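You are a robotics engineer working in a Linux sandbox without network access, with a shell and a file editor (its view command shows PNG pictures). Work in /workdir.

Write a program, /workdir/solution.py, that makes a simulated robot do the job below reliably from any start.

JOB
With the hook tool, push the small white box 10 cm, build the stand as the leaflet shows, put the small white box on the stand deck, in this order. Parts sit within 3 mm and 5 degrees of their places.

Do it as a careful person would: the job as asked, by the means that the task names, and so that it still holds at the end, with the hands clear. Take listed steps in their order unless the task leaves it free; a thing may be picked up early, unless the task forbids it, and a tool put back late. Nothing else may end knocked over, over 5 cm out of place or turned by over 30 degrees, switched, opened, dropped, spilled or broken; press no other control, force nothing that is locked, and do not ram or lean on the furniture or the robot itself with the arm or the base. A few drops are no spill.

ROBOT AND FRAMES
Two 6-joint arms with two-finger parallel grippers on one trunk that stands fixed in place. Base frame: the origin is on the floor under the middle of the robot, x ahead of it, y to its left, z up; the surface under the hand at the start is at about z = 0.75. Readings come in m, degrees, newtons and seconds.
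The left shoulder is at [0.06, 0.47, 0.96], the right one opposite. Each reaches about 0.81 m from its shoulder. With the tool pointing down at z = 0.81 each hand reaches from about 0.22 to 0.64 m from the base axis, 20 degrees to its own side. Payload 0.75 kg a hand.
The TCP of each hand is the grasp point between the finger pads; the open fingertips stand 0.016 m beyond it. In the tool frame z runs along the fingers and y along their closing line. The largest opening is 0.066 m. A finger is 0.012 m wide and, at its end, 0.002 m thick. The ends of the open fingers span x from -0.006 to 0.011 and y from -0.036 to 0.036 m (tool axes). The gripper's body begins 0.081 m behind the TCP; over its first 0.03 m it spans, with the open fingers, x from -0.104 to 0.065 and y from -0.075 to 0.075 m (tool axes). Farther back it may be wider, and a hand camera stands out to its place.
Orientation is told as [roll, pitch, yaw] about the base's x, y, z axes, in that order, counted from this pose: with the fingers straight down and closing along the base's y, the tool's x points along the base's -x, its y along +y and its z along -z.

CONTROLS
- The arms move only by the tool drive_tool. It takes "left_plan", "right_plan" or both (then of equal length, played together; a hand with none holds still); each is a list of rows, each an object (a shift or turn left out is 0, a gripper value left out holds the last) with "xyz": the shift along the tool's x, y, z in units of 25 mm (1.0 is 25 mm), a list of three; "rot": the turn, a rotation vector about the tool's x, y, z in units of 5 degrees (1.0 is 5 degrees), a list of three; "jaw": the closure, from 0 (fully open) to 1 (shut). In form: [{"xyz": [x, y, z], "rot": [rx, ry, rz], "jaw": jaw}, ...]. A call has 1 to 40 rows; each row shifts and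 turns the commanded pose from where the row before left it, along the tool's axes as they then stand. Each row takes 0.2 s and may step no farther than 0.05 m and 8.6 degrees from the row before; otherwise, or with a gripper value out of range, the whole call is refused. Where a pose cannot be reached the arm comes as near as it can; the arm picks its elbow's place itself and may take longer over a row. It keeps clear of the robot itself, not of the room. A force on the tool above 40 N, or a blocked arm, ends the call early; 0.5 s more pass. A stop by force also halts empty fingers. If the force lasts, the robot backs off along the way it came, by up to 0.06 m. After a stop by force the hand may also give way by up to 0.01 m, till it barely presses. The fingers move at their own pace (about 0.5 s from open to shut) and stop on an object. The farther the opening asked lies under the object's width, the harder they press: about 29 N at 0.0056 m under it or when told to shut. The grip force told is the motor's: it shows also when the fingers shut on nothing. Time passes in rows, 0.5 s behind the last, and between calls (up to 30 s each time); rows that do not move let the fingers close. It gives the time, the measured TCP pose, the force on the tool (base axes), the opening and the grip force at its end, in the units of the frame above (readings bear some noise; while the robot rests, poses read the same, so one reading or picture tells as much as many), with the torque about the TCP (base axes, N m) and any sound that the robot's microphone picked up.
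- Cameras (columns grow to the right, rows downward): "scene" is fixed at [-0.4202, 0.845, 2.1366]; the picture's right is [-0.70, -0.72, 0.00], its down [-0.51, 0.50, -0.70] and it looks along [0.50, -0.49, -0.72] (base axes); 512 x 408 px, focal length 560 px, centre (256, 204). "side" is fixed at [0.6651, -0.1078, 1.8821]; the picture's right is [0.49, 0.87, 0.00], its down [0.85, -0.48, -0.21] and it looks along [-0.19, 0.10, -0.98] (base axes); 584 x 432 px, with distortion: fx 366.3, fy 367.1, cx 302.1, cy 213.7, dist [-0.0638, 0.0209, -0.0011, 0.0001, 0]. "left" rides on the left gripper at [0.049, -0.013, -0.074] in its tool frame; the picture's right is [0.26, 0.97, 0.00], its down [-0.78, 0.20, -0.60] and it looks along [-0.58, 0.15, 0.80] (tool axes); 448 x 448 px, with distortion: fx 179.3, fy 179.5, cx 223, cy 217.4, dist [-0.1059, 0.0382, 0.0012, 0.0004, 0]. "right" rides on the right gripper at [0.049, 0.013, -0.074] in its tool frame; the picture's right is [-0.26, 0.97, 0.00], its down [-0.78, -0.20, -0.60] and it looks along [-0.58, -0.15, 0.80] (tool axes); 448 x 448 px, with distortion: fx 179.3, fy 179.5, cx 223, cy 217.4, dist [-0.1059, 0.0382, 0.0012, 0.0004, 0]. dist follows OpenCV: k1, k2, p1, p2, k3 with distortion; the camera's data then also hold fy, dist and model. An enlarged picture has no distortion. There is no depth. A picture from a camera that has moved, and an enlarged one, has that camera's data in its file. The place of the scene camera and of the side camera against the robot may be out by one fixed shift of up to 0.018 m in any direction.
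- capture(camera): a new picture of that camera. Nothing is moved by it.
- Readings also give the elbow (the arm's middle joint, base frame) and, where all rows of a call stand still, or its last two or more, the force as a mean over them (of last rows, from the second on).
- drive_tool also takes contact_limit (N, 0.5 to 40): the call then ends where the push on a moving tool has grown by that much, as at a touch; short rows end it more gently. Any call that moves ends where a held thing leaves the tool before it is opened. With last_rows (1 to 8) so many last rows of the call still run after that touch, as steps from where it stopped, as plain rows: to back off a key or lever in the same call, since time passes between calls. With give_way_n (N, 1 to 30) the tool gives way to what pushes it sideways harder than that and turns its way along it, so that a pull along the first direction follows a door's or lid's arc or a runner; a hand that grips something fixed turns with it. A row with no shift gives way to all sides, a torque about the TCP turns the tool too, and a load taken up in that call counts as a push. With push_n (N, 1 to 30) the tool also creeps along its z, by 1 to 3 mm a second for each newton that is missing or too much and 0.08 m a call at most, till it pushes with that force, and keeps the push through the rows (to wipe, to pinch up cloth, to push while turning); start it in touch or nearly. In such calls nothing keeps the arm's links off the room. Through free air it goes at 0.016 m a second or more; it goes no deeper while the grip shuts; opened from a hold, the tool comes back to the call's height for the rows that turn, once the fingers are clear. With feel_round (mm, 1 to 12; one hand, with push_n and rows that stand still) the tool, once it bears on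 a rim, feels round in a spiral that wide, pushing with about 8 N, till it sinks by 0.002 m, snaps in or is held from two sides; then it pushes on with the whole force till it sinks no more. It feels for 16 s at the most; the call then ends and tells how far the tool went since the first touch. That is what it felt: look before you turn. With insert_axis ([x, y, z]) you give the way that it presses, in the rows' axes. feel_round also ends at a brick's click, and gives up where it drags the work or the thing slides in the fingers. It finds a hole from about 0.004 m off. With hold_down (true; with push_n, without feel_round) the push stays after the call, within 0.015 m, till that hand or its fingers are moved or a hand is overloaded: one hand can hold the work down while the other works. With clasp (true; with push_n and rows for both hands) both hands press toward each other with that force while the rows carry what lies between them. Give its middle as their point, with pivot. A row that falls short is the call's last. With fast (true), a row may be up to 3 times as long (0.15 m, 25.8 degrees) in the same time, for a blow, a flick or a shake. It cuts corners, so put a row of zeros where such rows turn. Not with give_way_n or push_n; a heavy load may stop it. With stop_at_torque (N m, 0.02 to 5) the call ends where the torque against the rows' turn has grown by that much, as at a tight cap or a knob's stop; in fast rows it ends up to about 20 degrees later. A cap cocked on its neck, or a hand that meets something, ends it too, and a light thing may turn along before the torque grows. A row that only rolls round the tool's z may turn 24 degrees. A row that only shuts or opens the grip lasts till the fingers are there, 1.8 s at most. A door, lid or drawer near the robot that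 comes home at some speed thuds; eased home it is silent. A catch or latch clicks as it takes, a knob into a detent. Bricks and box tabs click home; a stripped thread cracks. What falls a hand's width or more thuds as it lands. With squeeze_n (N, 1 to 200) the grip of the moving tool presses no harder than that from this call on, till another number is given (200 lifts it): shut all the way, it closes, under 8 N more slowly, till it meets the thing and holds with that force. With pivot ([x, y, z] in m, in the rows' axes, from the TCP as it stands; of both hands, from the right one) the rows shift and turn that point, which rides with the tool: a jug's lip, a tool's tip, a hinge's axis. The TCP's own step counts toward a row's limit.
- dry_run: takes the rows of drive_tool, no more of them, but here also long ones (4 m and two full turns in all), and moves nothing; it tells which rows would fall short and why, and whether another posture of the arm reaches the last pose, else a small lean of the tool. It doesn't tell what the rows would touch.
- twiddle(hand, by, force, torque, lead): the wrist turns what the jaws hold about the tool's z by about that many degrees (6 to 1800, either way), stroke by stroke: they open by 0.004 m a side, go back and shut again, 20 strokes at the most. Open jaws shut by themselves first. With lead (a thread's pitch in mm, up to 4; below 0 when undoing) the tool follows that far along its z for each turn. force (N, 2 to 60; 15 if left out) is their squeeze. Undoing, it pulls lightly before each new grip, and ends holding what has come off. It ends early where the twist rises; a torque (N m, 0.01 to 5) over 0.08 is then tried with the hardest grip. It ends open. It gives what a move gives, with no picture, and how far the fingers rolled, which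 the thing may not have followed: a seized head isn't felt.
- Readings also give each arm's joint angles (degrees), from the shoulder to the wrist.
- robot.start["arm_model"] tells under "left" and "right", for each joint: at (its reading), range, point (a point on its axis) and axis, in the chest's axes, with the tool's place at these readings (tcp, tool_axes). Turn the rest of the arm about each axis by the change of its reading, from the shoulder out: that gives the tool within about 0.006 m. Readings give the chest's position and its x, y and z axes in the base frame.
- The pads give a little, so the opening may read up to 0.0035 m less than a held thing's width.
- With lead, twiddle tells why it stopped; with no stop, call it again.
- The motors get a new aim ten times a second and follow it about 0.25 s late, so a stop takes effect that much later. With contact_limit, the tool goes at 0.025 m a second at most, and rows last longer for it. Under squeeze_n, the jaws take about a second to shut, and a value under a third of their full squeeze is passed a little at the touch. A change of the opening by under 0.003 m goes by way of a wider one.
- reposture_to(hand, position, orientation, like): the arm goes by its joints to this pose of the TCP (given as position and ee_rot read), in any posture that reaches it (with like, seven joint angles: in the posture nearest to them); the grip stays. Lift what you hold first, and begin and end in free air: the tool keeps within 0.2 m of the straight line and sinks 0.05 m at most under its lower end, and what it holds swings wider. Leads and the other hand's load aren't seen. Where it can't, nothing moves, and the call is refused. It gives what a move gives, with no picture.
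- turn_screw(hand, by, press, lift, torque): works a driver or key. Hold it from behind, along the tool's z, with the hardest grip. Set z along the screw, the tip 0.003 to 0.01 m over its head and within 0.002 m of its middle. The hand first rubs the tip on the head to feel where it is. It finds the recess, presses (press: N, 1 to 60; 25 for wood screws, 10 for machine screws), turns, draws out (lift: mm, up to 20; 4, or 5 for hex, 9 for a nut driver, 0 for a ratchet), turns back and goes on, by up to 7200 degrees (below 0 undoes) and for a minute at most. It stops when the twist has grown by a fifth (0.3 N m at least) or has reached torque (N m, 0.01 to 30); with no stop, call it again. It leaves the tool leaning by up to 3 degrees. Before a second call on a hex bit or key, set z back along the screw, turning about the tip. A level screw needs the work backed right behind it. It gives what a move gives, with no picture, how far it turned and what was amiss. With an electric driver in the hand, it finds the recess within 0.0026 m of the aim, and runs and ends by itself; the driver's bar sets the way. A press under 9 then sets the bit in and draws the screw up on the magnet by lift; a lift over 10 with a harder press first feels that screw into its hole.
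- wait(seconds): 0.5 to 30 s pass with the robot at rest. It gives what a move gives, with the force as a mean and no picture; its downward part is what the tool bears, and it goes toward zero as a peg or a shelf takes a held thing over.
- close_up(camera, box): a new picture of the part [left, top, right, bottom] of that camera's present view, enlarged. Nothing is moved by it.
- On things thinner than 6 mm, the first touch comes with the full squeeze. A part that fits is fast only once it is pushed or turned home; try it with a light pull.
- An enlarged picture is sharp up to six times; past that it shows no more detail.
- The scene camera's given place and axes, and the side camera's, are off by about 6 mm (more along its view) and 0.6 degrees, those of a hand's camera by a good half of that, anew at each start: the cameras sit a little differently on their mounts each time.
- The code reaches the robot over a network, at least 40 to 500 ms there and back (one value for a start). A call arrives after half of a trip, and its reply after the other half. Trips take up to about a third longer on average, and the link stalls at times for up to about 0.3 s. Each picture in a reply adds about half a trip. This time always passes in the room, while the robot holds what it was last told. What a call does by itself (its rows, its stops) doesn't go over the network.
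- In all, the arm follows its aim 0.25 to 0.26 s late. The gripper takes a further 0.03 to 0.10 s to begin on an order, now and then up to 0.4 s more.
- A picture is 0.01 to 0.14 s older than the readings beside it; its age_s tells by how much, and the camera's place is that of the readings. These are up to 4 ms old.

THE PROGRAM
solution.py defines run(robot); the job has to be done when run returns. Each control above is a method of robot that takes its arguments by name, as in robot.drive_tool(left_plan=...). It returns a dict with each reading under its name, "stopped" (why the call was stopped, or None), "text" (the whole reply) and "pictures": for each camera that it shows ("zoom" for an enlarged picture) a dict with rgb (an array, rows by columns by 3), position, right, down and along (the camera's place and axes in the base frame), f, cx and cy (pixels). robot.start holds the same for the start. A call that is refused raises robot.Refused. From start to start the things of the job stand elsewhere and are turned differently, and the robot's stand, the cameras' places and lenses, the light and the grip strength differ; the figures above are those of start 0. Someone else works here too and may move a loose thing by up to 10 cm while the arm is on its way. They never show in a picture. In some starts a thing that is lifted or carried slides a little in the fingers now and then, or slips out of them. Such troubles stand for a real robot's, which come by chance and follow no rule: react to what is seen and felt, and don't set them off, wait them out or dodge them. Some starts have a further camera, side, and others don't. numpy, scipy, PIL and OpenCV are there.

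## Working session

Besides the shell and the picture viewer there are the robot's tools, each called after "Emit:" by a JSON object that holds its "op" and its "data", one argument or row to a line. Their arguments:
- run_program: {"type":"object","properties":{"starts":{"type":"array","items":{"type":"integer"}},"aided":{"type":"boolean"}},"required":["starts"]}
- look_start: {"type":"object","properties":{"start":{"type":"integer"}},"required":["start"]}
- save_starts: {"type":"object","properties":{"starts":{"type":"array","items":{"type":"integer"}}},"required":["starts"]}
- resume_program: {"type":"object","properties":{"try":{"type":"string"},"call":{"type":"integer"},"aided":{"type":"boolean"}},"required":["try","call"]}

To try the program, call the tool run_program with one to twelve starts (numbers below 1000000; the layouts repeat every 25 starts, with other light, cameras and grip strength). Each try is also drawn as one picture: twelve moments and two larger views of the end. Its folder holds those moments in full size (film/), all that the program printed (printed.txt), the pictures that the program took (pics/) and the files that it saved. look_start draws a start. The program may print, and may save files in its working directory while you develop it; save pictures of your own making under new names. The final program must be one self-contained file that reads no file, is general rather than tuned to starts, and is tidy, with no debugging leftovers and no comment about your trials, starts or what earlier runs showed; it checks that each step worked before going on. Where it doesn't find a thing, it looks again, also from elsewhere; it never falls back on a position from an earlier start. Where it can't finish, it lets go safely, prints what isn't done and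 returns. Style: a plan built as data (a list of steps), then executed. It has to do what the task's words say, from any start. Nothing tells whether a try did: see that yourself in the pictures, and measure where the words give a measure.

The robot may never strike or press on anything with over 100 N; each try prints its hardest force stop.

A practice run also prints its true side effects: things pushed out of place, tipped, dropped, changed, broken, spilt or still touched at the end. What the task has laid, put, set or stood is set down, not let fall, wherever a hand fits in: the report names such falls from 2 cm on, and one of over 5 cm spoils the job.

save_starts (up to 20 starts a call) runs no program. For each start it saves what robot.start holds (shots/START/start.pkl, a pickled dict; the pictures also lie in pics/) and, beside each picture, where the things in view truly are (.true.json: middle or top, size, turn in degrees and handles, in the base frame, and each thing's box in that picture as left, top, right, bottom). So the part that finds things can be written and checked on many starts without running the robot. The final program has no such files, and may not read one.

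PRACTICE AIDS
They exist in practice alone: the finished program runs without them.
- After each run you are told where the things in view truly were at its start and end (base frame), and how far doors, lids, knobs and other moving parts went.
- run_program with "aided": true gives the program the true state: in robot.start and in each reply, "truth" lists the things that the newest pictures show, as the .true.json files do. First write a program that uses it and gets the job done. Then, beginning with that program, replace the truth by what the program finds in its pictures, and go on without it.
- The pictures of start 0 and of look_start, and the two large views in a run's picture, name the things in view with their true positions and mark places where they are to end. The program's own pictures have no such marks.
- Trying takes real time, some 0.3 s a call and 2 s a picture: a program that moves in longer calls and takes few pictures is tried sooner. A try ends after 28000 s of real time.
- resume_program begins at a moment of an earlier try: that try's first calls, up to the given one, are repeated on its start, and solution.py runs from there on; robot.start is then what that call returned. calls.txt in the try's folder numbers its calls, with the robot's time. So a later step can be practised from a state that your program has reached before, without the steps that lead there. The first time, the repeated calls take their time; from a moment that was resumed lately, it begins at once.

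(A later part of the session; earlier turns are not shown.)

```bash
cd /workdir && cat src/50_arm*
```

```text
# ---------------------------------------------------------------- the arms

UPPER_ARM, FOREARM, HAND = np.array([0.06, 0, 0.3]), 0.3, 0.1998
DOWN = np.diag([-1.0, 1.0, -1.0])
WIDEST = 0.066
JOINT_RANGE = np.array([[-150, -60, 26, -150, 16, -168], [150, 68, 165, 150, 120, 168]]) * DEG
STIFFNESS = np.array([43, 265, 227, 10, 37, 10])
FRICTION = np.array([[-0.12, -0.39, -0.62, -0.2, -0.2, -0.2], [0.12, 0.3, -0.08, 0.2, 0.1, 0.2]]) * DEG
SLACK = 0.08 * DEG
SAG_PER_REACH = np.array([[0, -4.15, 0, 0, 0, 0], [0, -1.18, 0, 0, 0, 0]]) * DEG
FINGER_BALLS = np.array([(x, y, z, radius) for xs, y, z, radius in [
    ((0, 6), 1.5, 14, 2), ((-2, 6), 3.5, 7, 3), ((-4, 7), 5, 0, 4), ((-6, 8), 8, -10, 5.5),
    ((-8, 8), 11, -22, 8), ((-10, 10), 17, -40, 12), ((-12, 4), 24, -62, 17)] for x in xs]) / 1000
BODY_BALLS = np.array([(x, y, -100, 21) for x in (-18, 18) for y in (-56, -28, 0, 28, 56)]
                      + [(x, y, -100, 22) for x in (-84, -55) for y in (-15, 15)]
                      + [(56, -12, -90, 26), (56, 12, -90, 26), (-55, 0, -135, 42), (0, 0, -140, 48)]) / 1000


def attitude(yaw, tilt=0.0, roll=0.0):
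    """Tool axes with the fingers tilted from straight down toward yaw, then rolled sideways."""
    return turn(yaw * Z) @ turn(roll * X) @ turn(-tilt * Y) @ DOWN


def eased(count):
    """Shares of a way, one for each row, that start and end softly."""
    return (1 - np.cos(np.pi * np.arange(1, count + 1) / count)) / 2


class Link:
    """The robot, its latest readings and whether a part was last heard to click home rather than come loose."""

    def __init__(self, robot):
        self.robot, self.readings, self.clicked = robot, dict(robot.start), False

    def call(self, control, **arguments):
        try:
            reply = getattr(self.robot, control)(**arguments)
        except self.robot.Refused as refusal:
            raise Failed(f"{control} was refused: {refusal}") from refusal
        self.readings.update(reply)
        for sound in re.findall(r"snap|click|pop", str(reply.get("heard"))):
            self.clicked = sound != "pop"
        return reply


class Arm:
    """One arm. True joint angles are those read plus offsets; aim is the pose last commanded."""

    def __init__(self, link, side):
        self.link, self.side = link, side
        self.sign = 1 if side == "left" else -1
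        self.shoulder = np.array([0.06, 0.47 * self.sign, 0.96])
        self.lens = link.robot.start["pictures"][side]
        axes = Rotation.from_matrix(np.array([self.lens[key] for key in ("right", "down", "along")]).T).as_matrix()
        self.nominal_mount = self.mount = inverse(self.reading) @ pose(self.lens["position"], axes)
        self.offsets, self.lean, self.trim = np.zeros(6), np.zeros(6), np.zeros(3)
        self.aim = self.reading
        self.load, self.grip, self.hold = None, None, None

    def read(self, name):
        return self.link.readings[f"{self.side}_{name}"]

    @property
    def reading(self):
        return pose(self.read("position"), Rotation.from_euler("xyz", self.read("ee_rot"), True).as_matrix() @ DOWN)

    @property
    def joints(self):
        return self.backward(self.reading) + self.offsets

    @property
    def tool(self):
        return self.forward(self.joints)

    @property
    def opening(self):
        return self.read("grip_width")

    @property
    def holds(self):
        return self.load is not None and abs(self.opening - self.grip.width) < 0.006

    def links(self, joints):
        """The elbow, the wrist and the tool's pose."""
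        waist = turn(joints[0] * Z)
        forearm = waist @ turn((joints[1] + joints[2]) * Y)
        elbow = self.shoulder + waist @ turn(joints[1] * Y) @ UPPER_ARM
        wrist = elbow + FOREARM * forearm[:, 2]
        axes = forearm @ turn(joints[3] * Z) @ turn(joints[4] * Y) @ turn(joints[5] * Z)
        return elbow, wrist, pose(wrist + HAND * axes[:, 2], axes)

    def forward(self, joints):
        return self.links(joints)[2]

    def backward(self, tool):
        """The joint angles for a pose of the tool; beyond reach, those of the outstretched arm."""
        wrist = tool[:3, 3] - HAND * tool[:3, 2] - self.shoulder
        span, upper, crook = length(wrist), length(UPPER_ARM), np.arctan2(UPPER_ARM[0], UPPER_ARM[2])
        lift = np.arccos(np.clip((upper ** 2 + span ** 2 - FOREARM ** 2) / (2 * upper * span), -1, 1))
        bend = np.arccos(np.clip((span ** 2 - upper ** 2 - FOREARM ** 2) / (2 * upper * FOREARM), -1, 1))
        arm = bearing(wrist), np.arccos(wrist[2] / span) - lift - crook, bend + crook
        rest = (turn(arm[0] * Z) @ turn((arm[1] + arm[2]) * Y)).T @ tool[:3, :3]
        return np.r_[arm, bearing(rest[:, 2]), np.arccos(min(rest[2, 2], 1)), np.arctan2(rest[2, 1], -rest[2, 0])]

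    def leeway(self, tool):
        """How far the joints stay from the ends of their range at a pose; below zero it is out of reach."""
        read = self.backward(tool) - self.offsets
        return min((read - JOINT_RANGE[0]).min(), (JOINT_RANGE[1] - read).min())

    def raised(self, joints, height):
        """Joint angles with the tool lifted to a height, and drawn in where the arm is too short for that."""
        _, wrist, tool = self.links(joints)
        lift = (height - tool[2, 3]) * Z
        if lift[2] <= 0:
            return joints
        wrist = wrist + lift - self.shoulder
        excess = max(0, length(wrist[:2]) - np.sqrt(0.596 ** 2 - wrist[2] ** 2))
        return np.clip(self.backward(shifted(tool, lift - excess * heading(bearing(wrist)))), *JOINT_RANGE)

    def balls(self, joints, opening=None):
        """Centres and radii of balls that cover the hand and the arm."""
        finger = FINGER_BALLS + (0, (self.opening if opening is None else opening) / 2, 0, 0)
        hand = np.vstack([finger, finger * (1, -1, 1, 1), BODY_BALLS])
        elbow, wrist, tool = self.links(joints)
        arm = np.linspace(wrist, elbow, 6)
        return np.vstack([np.c_[place(tool, hand[:, :3]), hand[:, 3]], np.c_[arm, [0.045] * len(arm)]])

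    def lag(self, joints):
        """How far each motor has to aim beyond its joint, against sag and friction, for the way that it leans."""
        reach = length((place(self.forward(joints), -HAND / 2 * Z) - self.shoulder)[:2])
        falling, rising = FRICTION + reach * SAG_PER_REACH
        return (rising + falling + self.lean * (rising - falling)) / 2

    def strain(self, force, point):
        """How far each motor has to aim beyond its joint for the tool to exert a force at a point."""
        joints = self.joints
        local = place(inverse(self.forward(joints)), point)
        levers = np.array([place(self.forward(joints + 1e-6 * d), local) - point for d in np.eye(6)]) / 1e-6
        return levers @ force / STIFFNESS

    def rows(self, path, strain=0.0):
        """The rows that lead the joints along a path; the first takes up the friction."""
        rows, before = [], self.joints
        self.lean = (path[min(2, len(path) - 1)] - before) / SLACK
        for joints in [before, *path]:
            self.lean = np.clip(self.lean + (joints - before) / SLACK * (len(path) > 1), -1, 1)
            rows += self.rows_to(shifted(self.forward(joints - self.offsets + self.lag(joints) + strain), self.trim))
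            before = joints
        return rows

    def rows_to(self, aim):
        start, way = self.aim, untwist(inverse(self.aim) @ aim)
        count, rows = 1 + int(max(length(way[:3]) / 0.048, length(way[3:]) / (8.4 * DEG))), []
        for index in range(count):
            goal = between(start, aim, (index + 1) / count)
            step, self.aim = untwist(inverse(self.aim) @ goal), goal
            rows.append({"xyz": (step[:3] / 0.025).tolist(), "rot": (step[3:] / (5 * DEG)).tolist()})
        return rows

    def drive(self, rows, **options):
        for first in range(0, len(rows), 40):
            reply = self.link.call("drive_tool", **{f"{self.side}_plan": rows[first:first + 40]}, **options)
            if reply["stopped"] or "out of reach" in reply["text"]:
                self.aim = self.reading
                self.anchor()
                raise Failed(f"the {self.side} arm was stopped: {reply['stopped'] or 'out of reach'}")

    def glide(self, goal, pace=0.01):
        """Move the tool straight to a pose, with steps of about pace."""
        start = self.tool
        way = untwist(inverse(start) @ goal)
        count = 2 + int(max(length(way[:3]), 0.2 * length(way[3:])) / pace)
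        path = [between(start, goal, share) for share in eased(count)]
        if min(map(self.leeway, path)) < -8 * DEG:
            raise Failed(f"the {self.side} arm can't reach that far")
        self.drive(self.rows([self.backward(tool) for tool in path]) + [{}])

    def rise(self, height, pace=0.01):
        self.glide(self.forward(self.raised(self.joints, self.tool[2, 3] + height)), pace)

    def nudge(self, goal):
        """Make a small move as an absolute command, which is finer than rows, and let the arm come to rest."""
        self.rows([self.backward(goal)])
        self.anchor()
        self.link.call("wait", seconds=0.5)

    def settle(self, goal, tolerance, points=((0, 0, 0),)):
        """Take out what friction and load have left of the way to a pose, as judged at points of the tool."""
        for attempt in range(5):
            self.nudge(goal)
            misses = place(goal, points) - place(self.tool, points)
            worst, miss = length(misses * (1, 1, 0.5)).max(), misses.mean(0)
            if worst < tolerance + 0.0001 * attempt:
                return
            self.trim = np.clip(self.trim + 0.8 * miss - 0.6 * miss.clip(-0.0008, 0.0008), -0.01, 0.01)
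        if worst > tolerance + 0.002:
            raise Failed(f"the {self.side} hand doesn't get to its place")

    def open_to(self, opening):
        self.drive([{"jaw": float(np.clip(1 - opening / WIDEST, 0, 1))}, {}])

    def shut(self, squeeze):
        self.drive([{"jaw": 1.0}] + [{}] * 4, squeeze_n=squeeze)

    def press(self, goal, force, point):
        """Aim at a pose, and so far beyond it that a point of the tool bears down with a force."""
        self.drive(self.rows([self.backward(goal)], self.strain(-force * Z, point)) + [{}])

    def anchor(self):
        """Command the present aim anew as an absolute pose, since rows only add to it."""
        angles = Rotation.from_matrix(self.aim[:3, :3] @ DOWN).as_euler("xyz", True)
        self.link.call("reposture_to", hand=self.side, position=self.aim[:3, 3].tolist(), orientation=angles.tolist(),
                       like=list(self.read("joint angles")))

    def picture(self, points):
        """An enlarged picture of the place of some points."""
        tool, lens = self.tool, self.lens
        local = place(inverse(tool @ self.mount), points)
        slopes = (local[:, :2] / np.maximum(local[:, 2:], 0.01)).clip(-1.5, 1.5)
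        spread = (slopes ** 2).sum(1, keepdims=True)
        bent = slopes * (1 + lens["dist"][0] * spread + lens["dist"][1] * spread ** 2)
        size = min(lens["rgb"].shape[:2])
        pixels = (bent * lens["f"] + (lens["cx"], lens["cy"])).clip(0, size)
        half = np.clip(np.ptp(pixels, axis=0).max() / 2 + 6, size / 9, size / 2)
        middle = np.clip((pixels.min(0) + pixels.max(0)) / 2, half, size - half)
        box = [int(edge) for edge in np.r_[middle - half, middle + half]]
        shot = self.link.call("close_up", camera=self.side, box=box)["pictures"]["zoom"]
        return Picture(shot, tool @ self.mount, [(finger_blinds(self.opening), tool)])
```

```bash
cd /workdir && cat src/30_pictures* src/40_shapes* src/45_seek* src/55_things*
```

```text
# ---------------------------------------------------------------- fitting shapes to pictures

class Picture:
    """A picture without distortion, the pose of its camera and the bodies that block its view."""

    def __init__(self, shot, camera, blinds=()):
        self.rgb = shot["rgb"]
        self.smooth = cv2.GaussianBlur(self.rgb.astype(np.float32), (0, 0), 0.7)
        self.focus, self.middle = shot["f"], np.array([shot["cx"], shot["cy"]]) - 0.5
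        self.camera, self.blinds = camera, list(blinds)

    @property
    def eye(self):
        return self.camera[:3, 3]

    def pixels(self, points):
        local = (points - self.eye) @ self.camera[:3, :3]
        return local[..., :2] / np.maximum(local[..., 2:], 1e-3) * self.focus + self.middle

    def shows(self, points, bodies=()):
        pixels = self.pixels(points)
        inside = ((pixels > 2) & (pixels < np.array(self.rgb.shape[1::-1]) - 3)).all(-1)
        return inside & ~hidden(points, self.eye, self.blinds + list(bodies))

    def colours(self, pixels):
        grid = np.clip(pixels, -1e4, 1e4).astype(np.float32).reshape(len(pixels), -1, 2)
        colours = cv2.remap(self.smooth, grid, None, cv2.INTER_LINEAR, borderMode=cv2.BORDER_REPLICATE)
        return colours.reshape(*pixels.shape[:-1], 3)

    def outline(self, shape, frame):
        """The outline of a shape: points in its frame, and their pixels, normals and contrasts."""
        eye = place(inverse(frame), self.eye)
        rows = np.vstack([part for solid in shape for part in solid.outline(eye)])
        rows = rows[~hidden(rows[:, :3], eye, [(shape, pose())])]
        pixels = self.pixels(place(frame, rows[:, :3]))
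        along, out = (self.pixels(place(frame, rows[:, :3] + 1e-4 * rows[:, k:k + 3])) - pixels for k in (3, 6))
        normals = unit(along[:, ::-1] * (1, -1))
        return rows[:, :3], pixels, normals * np.sign((normals * out).sum(1))[:, None], rows[:, 9:]

    def edges(self, pixels, normals, contrasts, reach):
        """The best edge within reach of each outline sample, and how clear it is (0 to 1)."""
        steps = np.arange(-int(reach) - 3, int(reach) + 4)
        across = pixels[:, None] + steps[:, None] * normals[:, None]
        along = (normals[:, ::-1] * (1, -1))[:, None]
        profile = np.mean([self.colours(across + side * along) for side in (-1.5, 0, 1.5)], 0)
        drop = np.log(profile[:, :-2] + 12) - np.log(profile[:, 2:] + 12)
        signed = contrasts.any(1)[:, None]
        response = np.where(signed, (drop * contrasts[:, None]).sum(2), length(drop) / 1.7)
        inner = response[:, 2:-2]
        peaks = (inner >= response[:, 1:-3]) & (inner >= response[:, 3:-1])
        score = peaks * np.minimum(inner, 0.25 + 0.2 * inner) * np.exp(-0.5 * (steps[3:-3] / reach) ** 2)
        window = score.argmax(1)[:, None] + np.arange(5)
        slope = length(profile[:, :-2] - profile[:, 2:]) * (response > 0)
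        mass = np.take_along_axis(slope, window, 1) ** 2 + 1e-9
        offset = (mass * steps[1:-1][window]).sum(1) / mass.sum(1)
        strength = np.take_along_axis(response, window, 1)[:, 2] * (score.max(1) > 0)
        return pixels + offset[:, None] * normals, np.clip((strength - 0.025) / 0.08, 0, 1)


@dataclass
class Fit:
    pose: np.ndarray
    quality: float = 0.0
    shown: float = 0.0


def fit(shape, guess, doubt, pictures, reach=0.004, about=None, bodies=()):
    """Move a shape from a guess till its outline lies on the edges in the pictures.

    doubt holds the guess's deviations along and round the axes of the frame about (the shape's
    own if left out); edges are sought reach metres wide. The quality is the share of the visible
    outline that ends on an edge.
    """
    about = guess if about is None else about
    doubt, local = np.array(doubt, float), inverse(about) @ guess
    x, result = np.zeros(6), Fit(guess)

    def residuals(y):
        frame = about @ twist(y * doubt) @ local
        gaps = [((picture.pixels(place(frame, points)) - edge) * normals).sum(1) / width
                for picture, points, normals, width, edge, _ in matches]
        return np.concatenate(gaps), 4 * np.concatenate([match[-1] for match in matches])

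    for share in (1, 0.8, 0.6, 0.4, 0.2, 0, 0):
        matches, result.shown = [], 0
        for picture in pictures:
            outline = picture.outline(shape, result.pose)
            shown = picture.shows(place(result.pose, outline[0]), bodies)
            points, pixels, normals, contrasts = (column[shown] for column in outline)
            result.shown = max(result.shown, shown.mean())
            if len(points) > 10:
                scale = picture.focus / np.median(length(place(result.pose, points) - picture.eye))
                width = 2.5 * np.clip(reach * scale / 2.5, 1, 20) ** share
                matches.append((picture, points, normals, width, *picture.edges(pixels, normals, contrasts, width)))
        if not matches:
            return Fit(guess)
        x = solve(residuals, x, (0.7, 0.4, 0.25))
        result.pose = about @ twist(x * doubt) @ local
    gaps, weights = residuals(x)
    result.quality = np.mean((abs(gaps) < 0.5) & (weights > 0.8))
    return result


def refit(shape, guess, doubt, picture, about, bodies=(), tries=13):
    """Fit a shape roughly, then finely; while that turns out poorly, start again beside the guess."""
    steps = [step for step in np.diag(doubt) / 2 if step @ ([1] * 3 + [0.04] * 3) > 0.0018]
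    best = Fit(guess)
    for step in ([np.zeros(6)] + [sign * step for step in steps for sign in (1, -1)])[:tries]:
        found = Fit(about @ twist(step) @ inverse(about) @ guess)
        for reach in (0.006, 0.002):
            found = fit(shape, found.pose, doubt, [picture], reach, found.pose @ inverse(guess) @ about, bodies)
        if found.quality > best.quality + 0.04:
            best = found
        if best.quality > 0.8:
            break
    return best


# ---------------------------------------------------------------- shapes
# Each frame lies in the middle of the thing's underside; the hook's is where its two axes meet.

SOCKETS = [(x, y) for x in (-0.052, 0.052) for y in (-0.038, 0.038)]
PINS = {"red": (-0.074, 0.05), "green": (0.074, 0.05), "blue": (0.074, -0.05)}
POST_BODIES = {"red": 0.045, "green": 0.032, "blue": 0.02}
SOCKET_TOP, SPIGOT, SHOULDER, LEG_TOP = 0.028, 0.014, 0.0685, 0.076
DECK_TOP, PIN_TOP, HANDLE = 0.008, 0.019, np.array([0, 0.057, 0.032])
BOX_SIDE, PIPE = 0.068, 0.0195
SQUARE = np.array([(-1, -1), (-1, 1), (1, 1), (1, -1)])
HOOK_MARKS = np.array([(0.137, 0, 0), (0, 0.1255, 0)])


def post_shape(colour):
    body = POST_BODIES[colour]
    return [upright((0, 0), 0, body, 0.008, HUES[colour], HUES[colour], EITHER),
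            upright((0, 0), body, body + 0.005, 0.0024, DARK), Ball((0, 0, body + 0.013), 0.008, EITHER)]


def hook_shape():
    angles = np.linspace(-50, 50, 6) * DEG
    arc = (PIPE + 2e-4) * np.c_[0 * angles, np.sin(angles), np.cos(angles)]
    mark = np.vstack([arc - 0.017 * X, arc[::-1] + 0.017 * X])
    return [Rod(0.07 * X, 0.44 * X, PIPE, LIGHT, None, EITHER), Rod(0.07 * Y, 0.19 * Y, PIPE, LIGHT, None, EITHER),
            Rod(0.025 * X, 0.07 * X, 0.023), Rod(0.025 * Y, 0.07 * Y, 0.023), Ball((0.012, 0.012, 0), 0.025),
            Print(mark + HOOK_MARKS[0], DARK), Print(mark[:, [1, 0, 2]] + HOOK_MARKS[1], DARK)]


def leaflet_shape():
    """The sheet with its three boldest drawings, and the block that it leans on."""
    sheet = turn(60 * DEG * X).T / 1000
    drawings = [([(-198.4, 190), (-163.8, 216.4), (-106.9, 191.7), (-138.8, 165.3)], DARK),
                ([(2.2, 210.8), (34.8, 234.8), (95, 210.8), (63.4, 185.7)], YELLOW),
                (SQUARE * (46, 33.2) + (149.2, 63.6), YELLOW)]
    corners = np.array(list(itertools.product((-210, 210), (0, 301), (-3, 0))))
    return ([Hull(corners @ sheet, LIGHT, LIGHT, floor=0.01), block((-0.2, 0.1, 0), (0.2, 0.19, 0.12))]
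            + [Print(np.array(polygon) @ sheet[:2], contrast) for polygon, contrast in drawings])


def wedges(opening, back, front, *looks):
    """A piece of both fingers between two cross sections, each given as z, x span and y span."""
    return [Hull([(x, side * (opening / 2 + y), z) for z, xs, ys in (back, front) for x in xs for y in ys],
                 *looks, floor=back[0]) for side in (-1, 1)]


def finger_blinds(opening):
    """What the fingers hide from their camera, with a margin."""
    knuckle = (-0.022, (-0.0165, 0.0165), (0.0025, 0.02))
    return (wedges(opening, knuckle, (0.017, (-0.003, 0.0087), (-0.0008, 0.0025)))
            + wedges(opening, (-0.085, (-0.036, 0.017), (0.007, 0.045)), knuckle)
            + wedges(opening, (-0.055, (0, 0.023), (0.006, 0.036)), (-0.033, (0, 0.021), (0.005, 0.028)))
            + [block((-0.11, -0.08, -0.12), (0.025, 0.08, -0.07))])


BASE = ([block((-0.08, -0.06, 0), (0.08, 0.06, 0.0114), DARK, floor=0)]
        + [upright(at, 0.0114, SOCKET_TOP, 0.011, EITHER, None, LIGHT) for at in SOCKETS]
        + [upright(at, SOCKET_TOP - 1e-4, SOCKET_TOP, 0.006, rim_b=DARK) for at in SOCKETS])
LEG = [upright((0, 0), 0, 0.002, 0.0046, None, EITHER), upright((0, 0), 0.002, SPIGOT, 0.006, EITHER, EITHER),
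       upright((0, 0), SPIGOT, SHOULDER, 0.009, EITHER, EITHER, EITHER),
       upright((0, 0), SHOULDER, 0.0745, 0.004, EITHER, EITHER), upright((0, 0), 0.0745, LEG_TOP, 0.0028, rim_b=EITHER)]
DECK = ([block((-0.086, -0.062, 0), (0.086, 0.062, DECK_TOP), YELLOW, EITHER),
         block((-0.025, 0.052, DECK_TOP), (0.025, 0.062, HANDLE[2]), EITHER, EITHER, floor=DECK_TOP)]
        + [upright(at, DECK_TOP - 1e-4, DECK_TOP, 0.0044, rim_b=DARK) for at in SOCKETS]
        + [upright(at, DECK_TOP, PIN_TOP, 0.0028, NOT_YELLOW, NOT_YELLOW, EITHER) for at in PINS.values()])
BOX = ([block((-BOX_SIDE / 2, -BOX_SIDE / 2, 0), (BOX_SIDE / 2, BOX_SIDE / 2, BOX_SIDE), EITHER, EITHER, floor=0),
        Print(np.c_[0.017 * SQUARE, [BOX_SIDE] * 4], DARK)]
       + [Print(np.c_[[BOX_SIDE / 2] * 4, 0.017 * SQUARE + (0, BOX_SIDE / 2)] @ turn(k * 90 * DEG * Z), DARK)
          for k in range(4)])
HOOK = hook_shape()
TRAY = ([block((-0.105, -0.12, 0), (0.105, 0.12, 0.004)), Print(np.c_[SQUARE * (0.1035, 0.118), [0.013] * 4], DARK)]
        + [block((x - 0.002, -0.12, 0), (x + 0.002, 0.12, 0.012)) for x in (-0.103, 0.103)]
        + [block((-0.105, y - 0.002, 0), (0.105, y + 0.002, 0.012)) for y in (-0.118, 0.118)])
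LEG_TRAY = TRAY + [upright(at, 0.004, 0.02, 0.0105) for at in SQUARE * (0.052, 0.055)]
STAND = [block((-0.086, -0.062, 0), (0.086, 0.062, 0.155))]
LEAFLET = leaflet_shape()


# ---------------------------------------------------------------- seeking shapes in pictures

def edge_maps(picture, zoom):
    """For a contrast, maps of how clear an edge lies near each pixel, one for each of 16 normals."""
    logs = np.log(cv2.resize(picture.smooth, None, fx=zoom, fy=zoom, interpolation=cv2.INTER_AREA) + 12)
    slopes = np.array([cv2.Sobel(logs, -1, 1, 0), cv2.Sobel(logs, -1, 0, 1)]) / 4
    angles = np.arange(16) * np.pi / 8
    drops = -np.tensordot(np.c_[np.cos(angles), np.sin(angles)].astype(np.float32), slopes, 1)
    rows, columns = np.indices(logs.shape[:2])
    pixels = (np.c_[columns.ravel(), rows.ravel()] + 0.5) / zoom - 0.5
    ahead = place(picture.camera, 0.2 * np.c_[(pixels - picture.middle) / picture.focus, [1] * len(pixels)])
    blind = ~picture.shows(ahead).reshape(rows.shape)

    @functools.cache
    def maps(contrast):
        response = drops @ np.float32(contrast) if any(contrast) else length(drops) / 1.7
        clear = np.clip((response - 0.7 * abs(np.roll(response, 4, 0)) - 0.025) / 0.08, 0, 1)
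        near = np.array([cv2.blur(cv2.dilate(layer, np.ones((3, 3))), (3, 3)) for layer in clear])
        near[:, blind] = 0.3
        return np.pad(near, ((0, 0), (1, 1), (1, 1)), constant_values=0.3)

    return maps


def guesses(shape, stances, picture, middle, span, count):
    """The poses on the table, within span of a point, at which a shape's outline best meets edges.

    Each stance is a pose in which the shape can rest, with the order of its symmetry about the vertical.
    """
    balls = cover(shape, pose())[:, :3]
    centre = (balls.min(0) + balls.max(0)) / 2
    radius = length(balls - centre).max()
    step = np.clip(radius / 16, 0.0025, 0.01)
    zoom = min(1, 2.5 * length(middle - picture.eye) / (step * picture.focus))
    maps, ranked = edge_maps(picture, zoom), []
    tiles = int(np.ceil(span / (24 * step)))
    width = 2 * span / tiles
    steps = np.arange(-width / 2, width / 2, step)
    shifts = np.array(list(itertools.product(steps, steps, [0])))
    offsets = (np.arange(tiles) + 0.5) * width - span
    for (stance, fold), x, y in itertools.product(stances, offsets, offsets):
        for yaw in np.linspace(0, 2 * np.pi / fold, 1 + int(4 * radius / step / fold), endpoint=False):
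            frame = flat(middle[0] + x, middle[1] + y, yaw) @ shifted(stance, -place(stance, centre) * (1, 1, 0))
            outline = picture.outline(shape, frame)
            points, _, normals, contrasts = (column[::1 + len(column) // 90] for column in outline)
            sectors = np.round(bearing(normals.T) * 8 / np.pi).astype(int) % 16
            pixels = ((picture.pixels(place(frame, points)[:, None] + shifts) + 0.5) * zoom + 1).astype(int)
            scores = np.zeros(len(shifts))
            for contrast, sector, (columns, rows) in zip(contrasts, sectors, pixels.transpose(0, 2, 1)):
                layer = maps(tuple(contrast))[sector]
                scores += layer.take(np.ravel_multi_index((rows, columns), layer.shape, "clip")) / len(points)
            ranked.append((scores.max(), shifted(frame, shifts[scores.argmax()])))
    kept = []
    for _, frame in sorted(ranked, key=lambda entry: -entry[0]):
        if len(kept) < count and all(length(place(frame, balls) - place(other, balls)).max() > 4 * step for other in kept):
            kept.append(frame)
    return kept


# ---------------------------------------------------------------- things and how they are gripped

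RESTING = (0.01, 0.01, 0.0005, 0.003, 0.003, 0.1)
STANDING = (0.01, 0.01, 0.003, 0.04, 0.04, 0.1)
LOOSE = (0.015, 0.015, 0.015, 0.08, 0.08, 0.1)
ROUND = 24
PAD = np.array([0.003, 0, 0.008])


@dataclass(eq=False)
class Grip:
    """The tool's pose in a thing's frame, the opening on the way there and when holding, and a sideways entry."""
    tool: np.ndarray
    opening: float
    width: float
    cost: float = 0.0
    entry: float = 0.0


def pinch(point, axes, *more):
    return Grip(pose(point - axes @ PAD, axes), *more)


def rod_grips(height, width):
    """Steep grips suit a rod that stands, flat ones a rod that lies and has to be stood up."""
    return [pinch(height * Z, attitude(0, tilt * DEG), 0.036, width, abs(tilt - 24) / 100)
            for tilt in (25, 10, -10, 40, 55, -55)]


def knob_grips(knobs, height, width):
    """Grips on round knobs, by which a thing can be drawn over the table."""
    return [pinch(np.r_[at, height], attitude(yaw * DEG, tilt * DEG), width + 0.024, width, tilt / 200)
            for at in knobs for yaw in range(0, 360, 20) for tilt in (10, 25, 40)]


def edge_grip(side, tilt, x, z, cost):
    """The box is wider than the fingertips open, but one of its top edges fits in farther up the fingers."""
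    axes = attitude(0, tilt * DEG)
    return Grip(pose(BOX_SIDE * (side * X / 2 + Z) - axes @ (x, 0, z), axes), WIDEST, 0.059, cost, -0.022 * side)


BOX_GRIPS = [edge_grip(-1, 0, -0.0105, -0.04, 0), edge_grip(-1, -12, -0.005, -0.03, 0.05),
             edge_grip(1, 25, 0.004, -0.025, 0.2)]
DECK_GRIPS = [pinch(HANDLE - 0.011 * Z, attitude(yaw * DEG, tilt * DEG, roll * DEG), 0.032, 0.009,
                    abs(tilt) / 200 + abs(roll) / 40)
              for yaw in (0, 180) for tilt in (-30, -15, 0, 15, 30) for roll in (-7, 0, 7)]
HOOK_GRIPS = ([pinch(0.155 * X - (0.007 - abs(roll) * 0.00023) * axes[:, 2], axes, 0.06 - abs(roll) * 0.00034, 0.038,
                     abs(roll) / 120 + abs(tilt) / 200)
               for yaw in (0, 180) for tilt in (-25, -12, 0, 12, 25) for roll in (-24, -12, 0, 12, 24)
               for axes in [attitude(yaw * DEG, tilt * DEG, roll * DEG)]]
              + [pinch(0.05 * Y, attitude(90 * DEG, tilt * DEG), 0.064, 0.045, 1.6) for tilt in (30, 42)])


@dataclass(eq=False)
class Thing:
    """A thing: where the search for it begins, its symmetry, how it may rest and, once seen, where it is."""
    name: str
    shape: list
    near: tuple
    fold: int
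    doubt: tuple = RESTING
    grips: list = ()
    lift: float = 0.0
    squeeze: float = 200
    colour: str = None
    knobs: list = ()
    support: "Thing" = None
    local: np.ndarray = None
    home: np.ndarray = None

    @property
    def known(self):
        return self.local is not None and (self.support is None or self.support.known)

    @property
    def pose(self):
        return self.local if self.support is None else self.support.pose @ self.local

    @pose.setter
    def pose(self, frame):
        self.local = frame if self.support is None else inverse(self.support.pose) @ frame

    def stands_on(self, other):
        return self.support is not None and (self.support is other or self.support.stands_on(other))

    def rest_on(self, support):
        frame, self.support = self.pose, support
        self.pose = frame

    def lose(self):
        self.near, self.support, self.local = self.middle[:2], None, None

    @property
    def centre(self):
        points = balls_of(*self.shape)[:, :3]
        return (points.min(0) + points.max(0)) / 2

    @property
    def radius(self):
        return length(balls_of(*self.shape)[:, :3] - self.centre).max()

    @property
    def middle(self):
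        return place(self.pose, self.centre) if self.known else np.r_[self.near, TABLE]

    @property
    def slant(self):
        """How far from straight above it is seen best."""
        return (42 if self.fold == ROUND else 25) * DEG

    @property
    def spins(self):
        return [spin(2 * np.pi * index / self.fold) for index in range(self.fold)]

    @property
    def stances(self):
        """The poses in which it can rest, each with the order of its symmetry about the vertical."""
        if self.fold == ROUND:
            return [(pose(self.lift * Z), np.inf), (pose(0.011 * Z, turn(90 * DEG * Y)), 1)]
        return [(pose(self.lift * Z), self.fold)]

    def seen(self, guess, picture, bodies, **options):
        """Fit it near a guess; the quality counts only where enough of it shows, in the right colour."""
        found = refit(self.shape, guess, self.doubt, picture, pose(place(guess, self.centre)), bodies, **options)
        found.quality *= min(1, found.shown / 0.4)
        if self.colour:
            low = place(found.pose, np.outer(np.linspace(0.002, 0.012, 6), Z))
            face = low + 0.007 * unit(np.cross(found.pose[:3, 2], np.cross(picture.eye - low, found.pose[:3, 2])))
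            logs = np.median(np.log(picture.colours(picture.pixels(face)) + 12), 0)
            hues = {name: logs @ hue for name, hue in HUES.items()}
            found.quality *= max(hues, key=hues.get) == self.colour and hues[self.colour] > 0.12
        return found
```

```bash
cd /workdir && cat src/60_bench* src/65_cal*
```

```text
# ---------------------------------------------------------------- the bench: free ways and looks

SURE = 0.62
PEDESTALS = [upright((0.06, y), TABLE, 1.0, 0.09) for y in (-0.47, 0.47)]
SPOTS = [np.array([x, y, TABLE]) for x in (0.27, 0.5, 0.73) for y in (-0.5, -0.25, 0, 0.25, 0.5)]


class Bench:
    """The two arms and all that is known of the things on the table."""

    def __init__(self, robot):
        self.link = Link(robot)
        self.arms = self.left, self.right = Arm(self.link, "left"), Arm(self.link, "right")
        self.base = Thing("base", BASE, (0.45, 0.04), 2, knobs=knob_grips(SOCKETS, SOCKET_TOP - 0.004, 0.021))
        self.box = Thing("box", BOX, (0.66, 0.3), 4, RESTING, BOX_GRIPS, squeeze=11)
        self.hook = Thing("hook", HOOK, (0.7, 0.28), 1, (0.01, 0.01, 0.002, 0.015, 0.015, 0.1), HOOK_GRIPS, 0.021)
        self.deck = Thing("deck", DECK, (0.48, -0.3), 1, LOOSE, DECK_GRIPS, 0.01,
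                          knobs=knob_grips(PINS.values(), PIN_TOP + 0.001, 0.005))
        self.legs = [Thing("leg", LEG, (0.4, 0.4), ROUND, STANDING, rod_grips(0.047, 0.0166), 0.005) for _ in SOCKETS]
        self.posts = {colour: Thing(f"{colour} post", post_shape(colour), (0.32, -0.24), ROUND, STANDING,
                                    rod_grips(body - 0.004, 0.0148), 0.002, colour=colour)
                      for colour, body in POST_BODIES.items()}
        self.trays = [Thing("tray", LEG_TRAY, (0.38, 0.38), 2), Thing("tray", TRAY, (0.38, -0.38), 2)]
        self.leaflet = Thing("leaflet", LEAFLET, (0.72, -0.24), 1)
        self.things = [self.base, self.trays[0], *self.legs, self.box, self.hook,
                       self.leaflet, self.deck, self.trays[1], *self.posts.values()]
        self.push_origin = None

    @property
    def floor(self):
        """The height over which the hands travel; it lies higher while some thing could be anywhere."""
        return TABLE if all(thing.known for thing in self.things) else TABLE + 0.09

    @property
    def field(self):
        """Two corners of the part of the table that the job's things take up; beyond lie its edge and other gear."""
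        points = np.vstack([cover(thing.shape, thing.home)[:, :2] for thing in self.things])
        return points.min(0) - (0, 0.02), points.max(0) + (0.08, 0.05)

    def other(self, arm):
        return self.right if arm is self.left else self.left

    def holder(self, thing):
        return next((arm for arm in self.arms if arm.load is thing), None)

    def bodies(self, arm, apart=()):
        """What is in the way of an arm and of its camera."""
        other = self.other(arm)
        if other.load:
            other.load.pose = other.tool @ other.hold
        bodies = [(thing.shape, thing.pose) for thing in self.things
                  if thing.known and thing not in (arm.load, *apart) and not thing.stands_on(arm.load)]
        return bodies + [(PEDESTALS, pose())] + [([Balls(other.balls(other.joints))], pose())] * (other not in apart)

    def gaps(self, arm, path, apart=(), opening=None, floor=TABLE):
        """The gaps from an arm and its load to each body and to the table, at each set of joint angles."""
        balls = [arm.balls(joints, opening) for joints in path]
        if arm.load and arm.load not in apart:
            balls = [np.vstack([own, cover(arm.load.shape, arm.forward(joints) @ arm.hold)])
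                     for own, joints in zip(balls, path)]
        balls = np.array(balls)
        return np.c_[gaps_to(balls, self.bodies(arm, apart)), (balls[..., 2] - balls[..., 3]).min(1) - floor]

    def room(self, thing, frames, apart=()):
        """The gap from a thing to the nearest other thing or to the border of the field, at each of some poses."""
        bodies = [(other.shape, other.pose) for other in self.things
                  if other.known and other not in (thing, *apart) and not other.stands_on(thing)]
        balls = np.array([cover(thing.shape, frame) for frame in frames])
        low, high = self.field
        return np.c_[gaps_to(balls, bodies), balls[..., :2].mean(1) - low, high - balls[..., :2].max(1)].min(1)

    def route(self, arm, tool):
        """A path of the joints to a pose, as high over the things as it takes to clear them; None if there is none."""
        ends, routes = (arm.joints, arm.backward(tool)), []
        for height in (0, 0.87, 0.92, 0.97, 1.03, 1.12):
            corners = np.array([ends[0], *(arm.raised(joints, height) for joints in ends), ends[1]])
            marks = np.r_[0, np.cumsum(length(np.diff(corners, axis=0) * (1, 1, 0.8, 0.5, 0.5, 0.5)) + 1e-9)]
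            gone = marks[-1] * eased(2 + int(marks[-1] / (2.8 * DEG if arm.load else 4.2 * DEG)))
            path = np.array([np.interp(gone, marks, column) for column in corners.T]).T
            gaps = self.gaps(arm, path, floor=self.floor).min(1)
            wanted = np.minimum(0.03, min(gaps[0], gaps[-1], 0.02) - 0.003 + 0.1 * np.minimum(gone, marks[-1] - gone))
            routes.append(((gaps - wanted).min(), gaps.min(), path))
            if routes[-1][0] > 0:
                break
        _, gap, path = max(routes, key=lambda route: route[0])
        return path if gap > min(0.003, gaps[0] - 0.001) else None

    def go(self, arm, tool):
        path = self.route(arm, tool)
        if path is None:
            raise Failed(f"the {arm.side} arm has no free way")
        arm.trim = np.zeros(3)
        arm.drive(arm.rows(path))
        arm.anchor()

    def park(self, arm):
        """Take a hand out of the way, without tilting its load."""
        axes = turn(-arm.joints[0] * Z) @ arm.tool[:3, :3] if arm.load else attitude(0, 10 * DEG)
        rest = pose(np.array([0.36 if arm.load else 0.27, 0.46 * arm.sign, 1.04]) + HAND * axes[:, 2] * (1, 1, 0), axes)
        if length(arm.tool[:3, 3] - rest[:3, 3]) > 0.06:
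            self.go(arm, rest)

    def viewpoints(self, arm, point, reach):
        """Joint angles at which the camera faces a point from a distance, with room round the hand."""
        tools = []
        for yaw, tilt, roll in itertools.product(range(-90, 91, 30), range(-15, 61, 15), (-25, 0, 25)):
            axes = attitude(bearing(point - arm.shoulder) + yaw * DEG, tilt * DEG, roll * DEG)
            sight = arm.mount[:3, 3] + reach * unit(np.array([-0.15, 0.1 * arm.sign, 1]))
            tools.append(pose(point - axes @ sight, axes))
        views = [arm.backward(tool) for tool in tools if arm.leeway(tool) > 4 * DEG]
        gaps = self.gaps(arm, views, floor=self.floor).min(1) if views else []
        return [view for view, gap in zip(views, gaps) if gap > 0.025]

    def face(self, arm, points, reach, slant, apart, used):
        """Bring a camera to where it sees most of some points, from about a distance and a slant.

        It shuns the directions of the eyes in used, and adds its own. Tells whether there is such a place.
        """
        middle, bodies = points.mean(0), self.bodies(arm, apart)
        points = points[::1 + len(points) // 40]
        views = []
        for farther in (0, 0.06, 0.12, 0.2, 0.3, 0.4):
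            if len(views) < 25:
                views += self.viewpoints(arm, middle, reach + farther)
        if not views:
            return False
        tools = [arm.forward(view) for view in views]
        eyes = np.array([place(tool, arm.mount[:3, 3]) for tool in tools])
        costs = (abs(np.arccos(unit(eyes - middle)[:, 2]) - slant) + 2 * length(eyes - middle)
                 + 0.12 * length(views - arm.joints)
                 + sum(0.6 * (unit(eyes - middle) @ unit(eye - middle) > np.cos(25 * DEG)) for eye in used))
        blinds = finger_blinds(arm.opening)
        ranked = sorted(np.argsort(costs)[:25],
                        key=lambda k: costs[k] + 2.5 * hidden(points, eyes[k], bodies + [(blinds, tools[k])]).mean())
        for index in ranked:
            if self.route(arm, tools[index]) is not None:
                if length(views[index] - arm.joints) > 3 * DEG:
                    self.go(arm, tools[index])
                used.append(eyes[index])
                return True
        return False

    def sight(self, arm, thing, guess=None):
        """Fit a thing in an enlarged picture from where the arm stands; tells whether it is there."""
        guess = thing.pose if guess is None else guess
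        picture = arm.picture(surround(thing.shape, guess, 0.015))
        held = [(arm.load.shape, arm.tool @ arm.hold)] if arm.load else []
        found = thing.seen(guess, picture, self.bodies(arm, [thing]) + held)
        if found.quality >= SURE:
            thing.pose = found.pose
        return found.quality >= SURE

    def looker(self, point):
        """The free arm that is nearer to a point; the other one makes way, unless it has a load."""
        arm = min(self.arms, key=lambda arm: length(point - arm.shoulder) + 0.3 * length(point - arm.tool[:3, 3])
                  + bool(arm.load))
        if not self.other(arm).load:
            self.park(self.other(arm))
        return arm

    def view(self, thing, guess, used):
        """Go and see whether a thing is about at a pose."""
        arm = self.looker(place(guess, thing.centre))
        return (self.face(arm, cover(thing.shape, guess)[:, :3], 0.16 + thing.radius, thing.slant, [thing], used)
                and self.sight(arm, thing, guess))

    def seek(self, thing, spot, used):
        """Go and search round a spot; returns the poses at which a thing seems to be."""
        arm, span = self.looker(spot), 0.15
        ring = spot + span * np.array([heading(angle * DEG) for angle in range(0, 360, 30)])
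        if not self.face(arm, np.vstack([ring, (ring + spot) / 2]), 0.3 + thing.radius / 2, thing.slant, self.things, used):
            return []
        picture = arm.picture(np.vstack([ring + (ring - spot) * 4 * thing.radius, ring + thing.radius * Z]))
        bodies, poses = self.bodies(arm, [thing]), []
        twins = [body for body in bodies if body[0] is thing.shape]
        for stance in thing.stances:
            fits = [thing.seen(guess, picture, bodies, tries=1)
                    for guess in guesses(thing.shape, [stance], picture, spot, span, 8)
                    if all(distance(place(guess, thing.centre), *twin) > 0.005 for twin in twins)]
            fits.sort(key=lambda found: -found.quality)
            poses += [found.pose for found in fits[:1] if found.quality > (0.42 if thing.colour else 0.55)]
        return poses

    def confirm(self, thing):
        """See whether a thing is still about where it was: past a load, else from one or two sides."""
        used = []
        return thing.known and (any(self.sight(arm, thing) for arm in self.arms if arm.load)
                                or any(self.view(thing, thing.pose, used) for _ in range(2)))

    def look(self, thing):
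        """Bring a thing's pose up to date: look where it was, then round there, then all over the table."""
        if self.confirm(thing):
            return
        last, used = np.r_[thing.middle[:2], TABLE], []
        thing.lose()
        for arm in self.arms:
            if arm.load:
                self.park(arm)
        for spot in ([last] + sorted(SPOTS, key=lambda spot: length(spot - last))[:9]) * 2:
            if any(self.view(thing, guess, used[-1:]) for guess in self.seek(thing, spot, used)):
                return
        raise Failed(f"the {thing.name} is nowhere to be seen")


# ---------------------------------------------------------------- calibration

def adjust(bench, sightings):
    """Fit joint offsets, camera mounts and the base's place to sightings of the base; returns the misfit."""
    doubt = np.r_[0.05, 0.05, 0.2, np.tile([0.02, 0.01, 0.01] + [0.05] * 3 + [0.003] * 3 + [0.006] * 3, 2)]
    start = flat(*bench.base.pose[:2, 3], bearing(bench.base.pose[:, 0]))

    def residuals(x):
        x = x * doubt
        bench.base.pose = start @ flat(*x[:3], z=0)
        for arm, own in zip(bench.arms, x[3:].reshape(2, 12)):
            arm.offsets, arm.mount = own[:6], arm.nominal_mount @ twist(own[6:])
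        misses = [untwist(inverse(bench.base.pose) @ arm.forward(read + arm.offsets) @ arm.mount @ seen)
                  / (length(seen[:3, 3]) / 0.22) ** 2 for arm, read, seen in sightings]
        return (np.array(misses) / ([0.0003] * 3 + [0.002] * 3)).ravel(), 1.0

    x = solve(residuals, np.zeros(len(doubt)), (1e4, 1e4, 30, 8, 5))
    return np.sqrt(np.mean(residuals(x)[0] ** 2))


def sight_base(bench, arm, middle):
    """Fit the base in a new picture of an arm that may be some degrees out."""
    base = bench.base
    picture = arm.picture(middle + np.c_[SQUARE, [0] * 4] * (0.11 if base.known else 0.2))
    found = refit(BASE, base.pose, LOOSE, picture, base.pose) if base.known else Fit(None)
    if found.quality < 0.8:
        fits = [refit(BASE, guess, LOOSE, picture, guess) for guess in guesses(BASE, base.stances, picture, middle, 0.14, 3)]
        found = max(fits + [found], key=lambda found: found.quality)
    if found.quality < 0.7 or found.shown < 0.5:
        return None
    if base.known and found.pose[:3, 0] @ base.pose[:3, 0] < 0:
        found.pose = found.pose @ spin(np.pi)
    return picture, found.pose


def calibrate(bench):
    """Show the base to both cameras from many postures, and learn how far the readings are out."""
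    base, sightings = bench.base, []
    base.lose()
    for arm in bench.arms:
        arm.offsets, arm.mount = np.zeros(6), arm.nominal_mount
    spots = [base.middle] + [np.array([x, y, TABLE]) for x in (0.45, 0.3, 0.6) for y in (0.04, -0.2, 0.28)]
    for arm in (bench.right, bench.left):
        bench.park(bench.other(arm))
        visited, count = [], 0
        while count < 7:
            if len(visited) > 18:
                raise Failed(f"the {arm.side} camera doesn't find the base")
            middle = base.middle if base.known else spots[len(visited) % len(spots)]
            views = bench.viewpoints(arm, middle, 0.25 if count else 0.34)
            if count:
                view = max(views, key=lambda view: length((view - visited) * (3, 2, 2, 1, 1.5, 0.8)).min())
            else:
                view = min(views, key=lambda view: arm.forward(view)[2, 2] + 0.03 * length(view - arm.joints)
                           + sum(length(view - other) < 0.5 for other in visited))
            bench.go(arm, arm.forward(view))
            visited.append(view)
            seen = sight_base(bench, arm, middle)
            if seen:
                picture, base.pose = seen
                sightings.append((arm, arm.joints - arm.offsets, inverse(picture.camera) @ base.pose))
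                count += 1
                if adjust(bench, sightings) > 3:
                    raise Failed("the views of the base don't agree")
```

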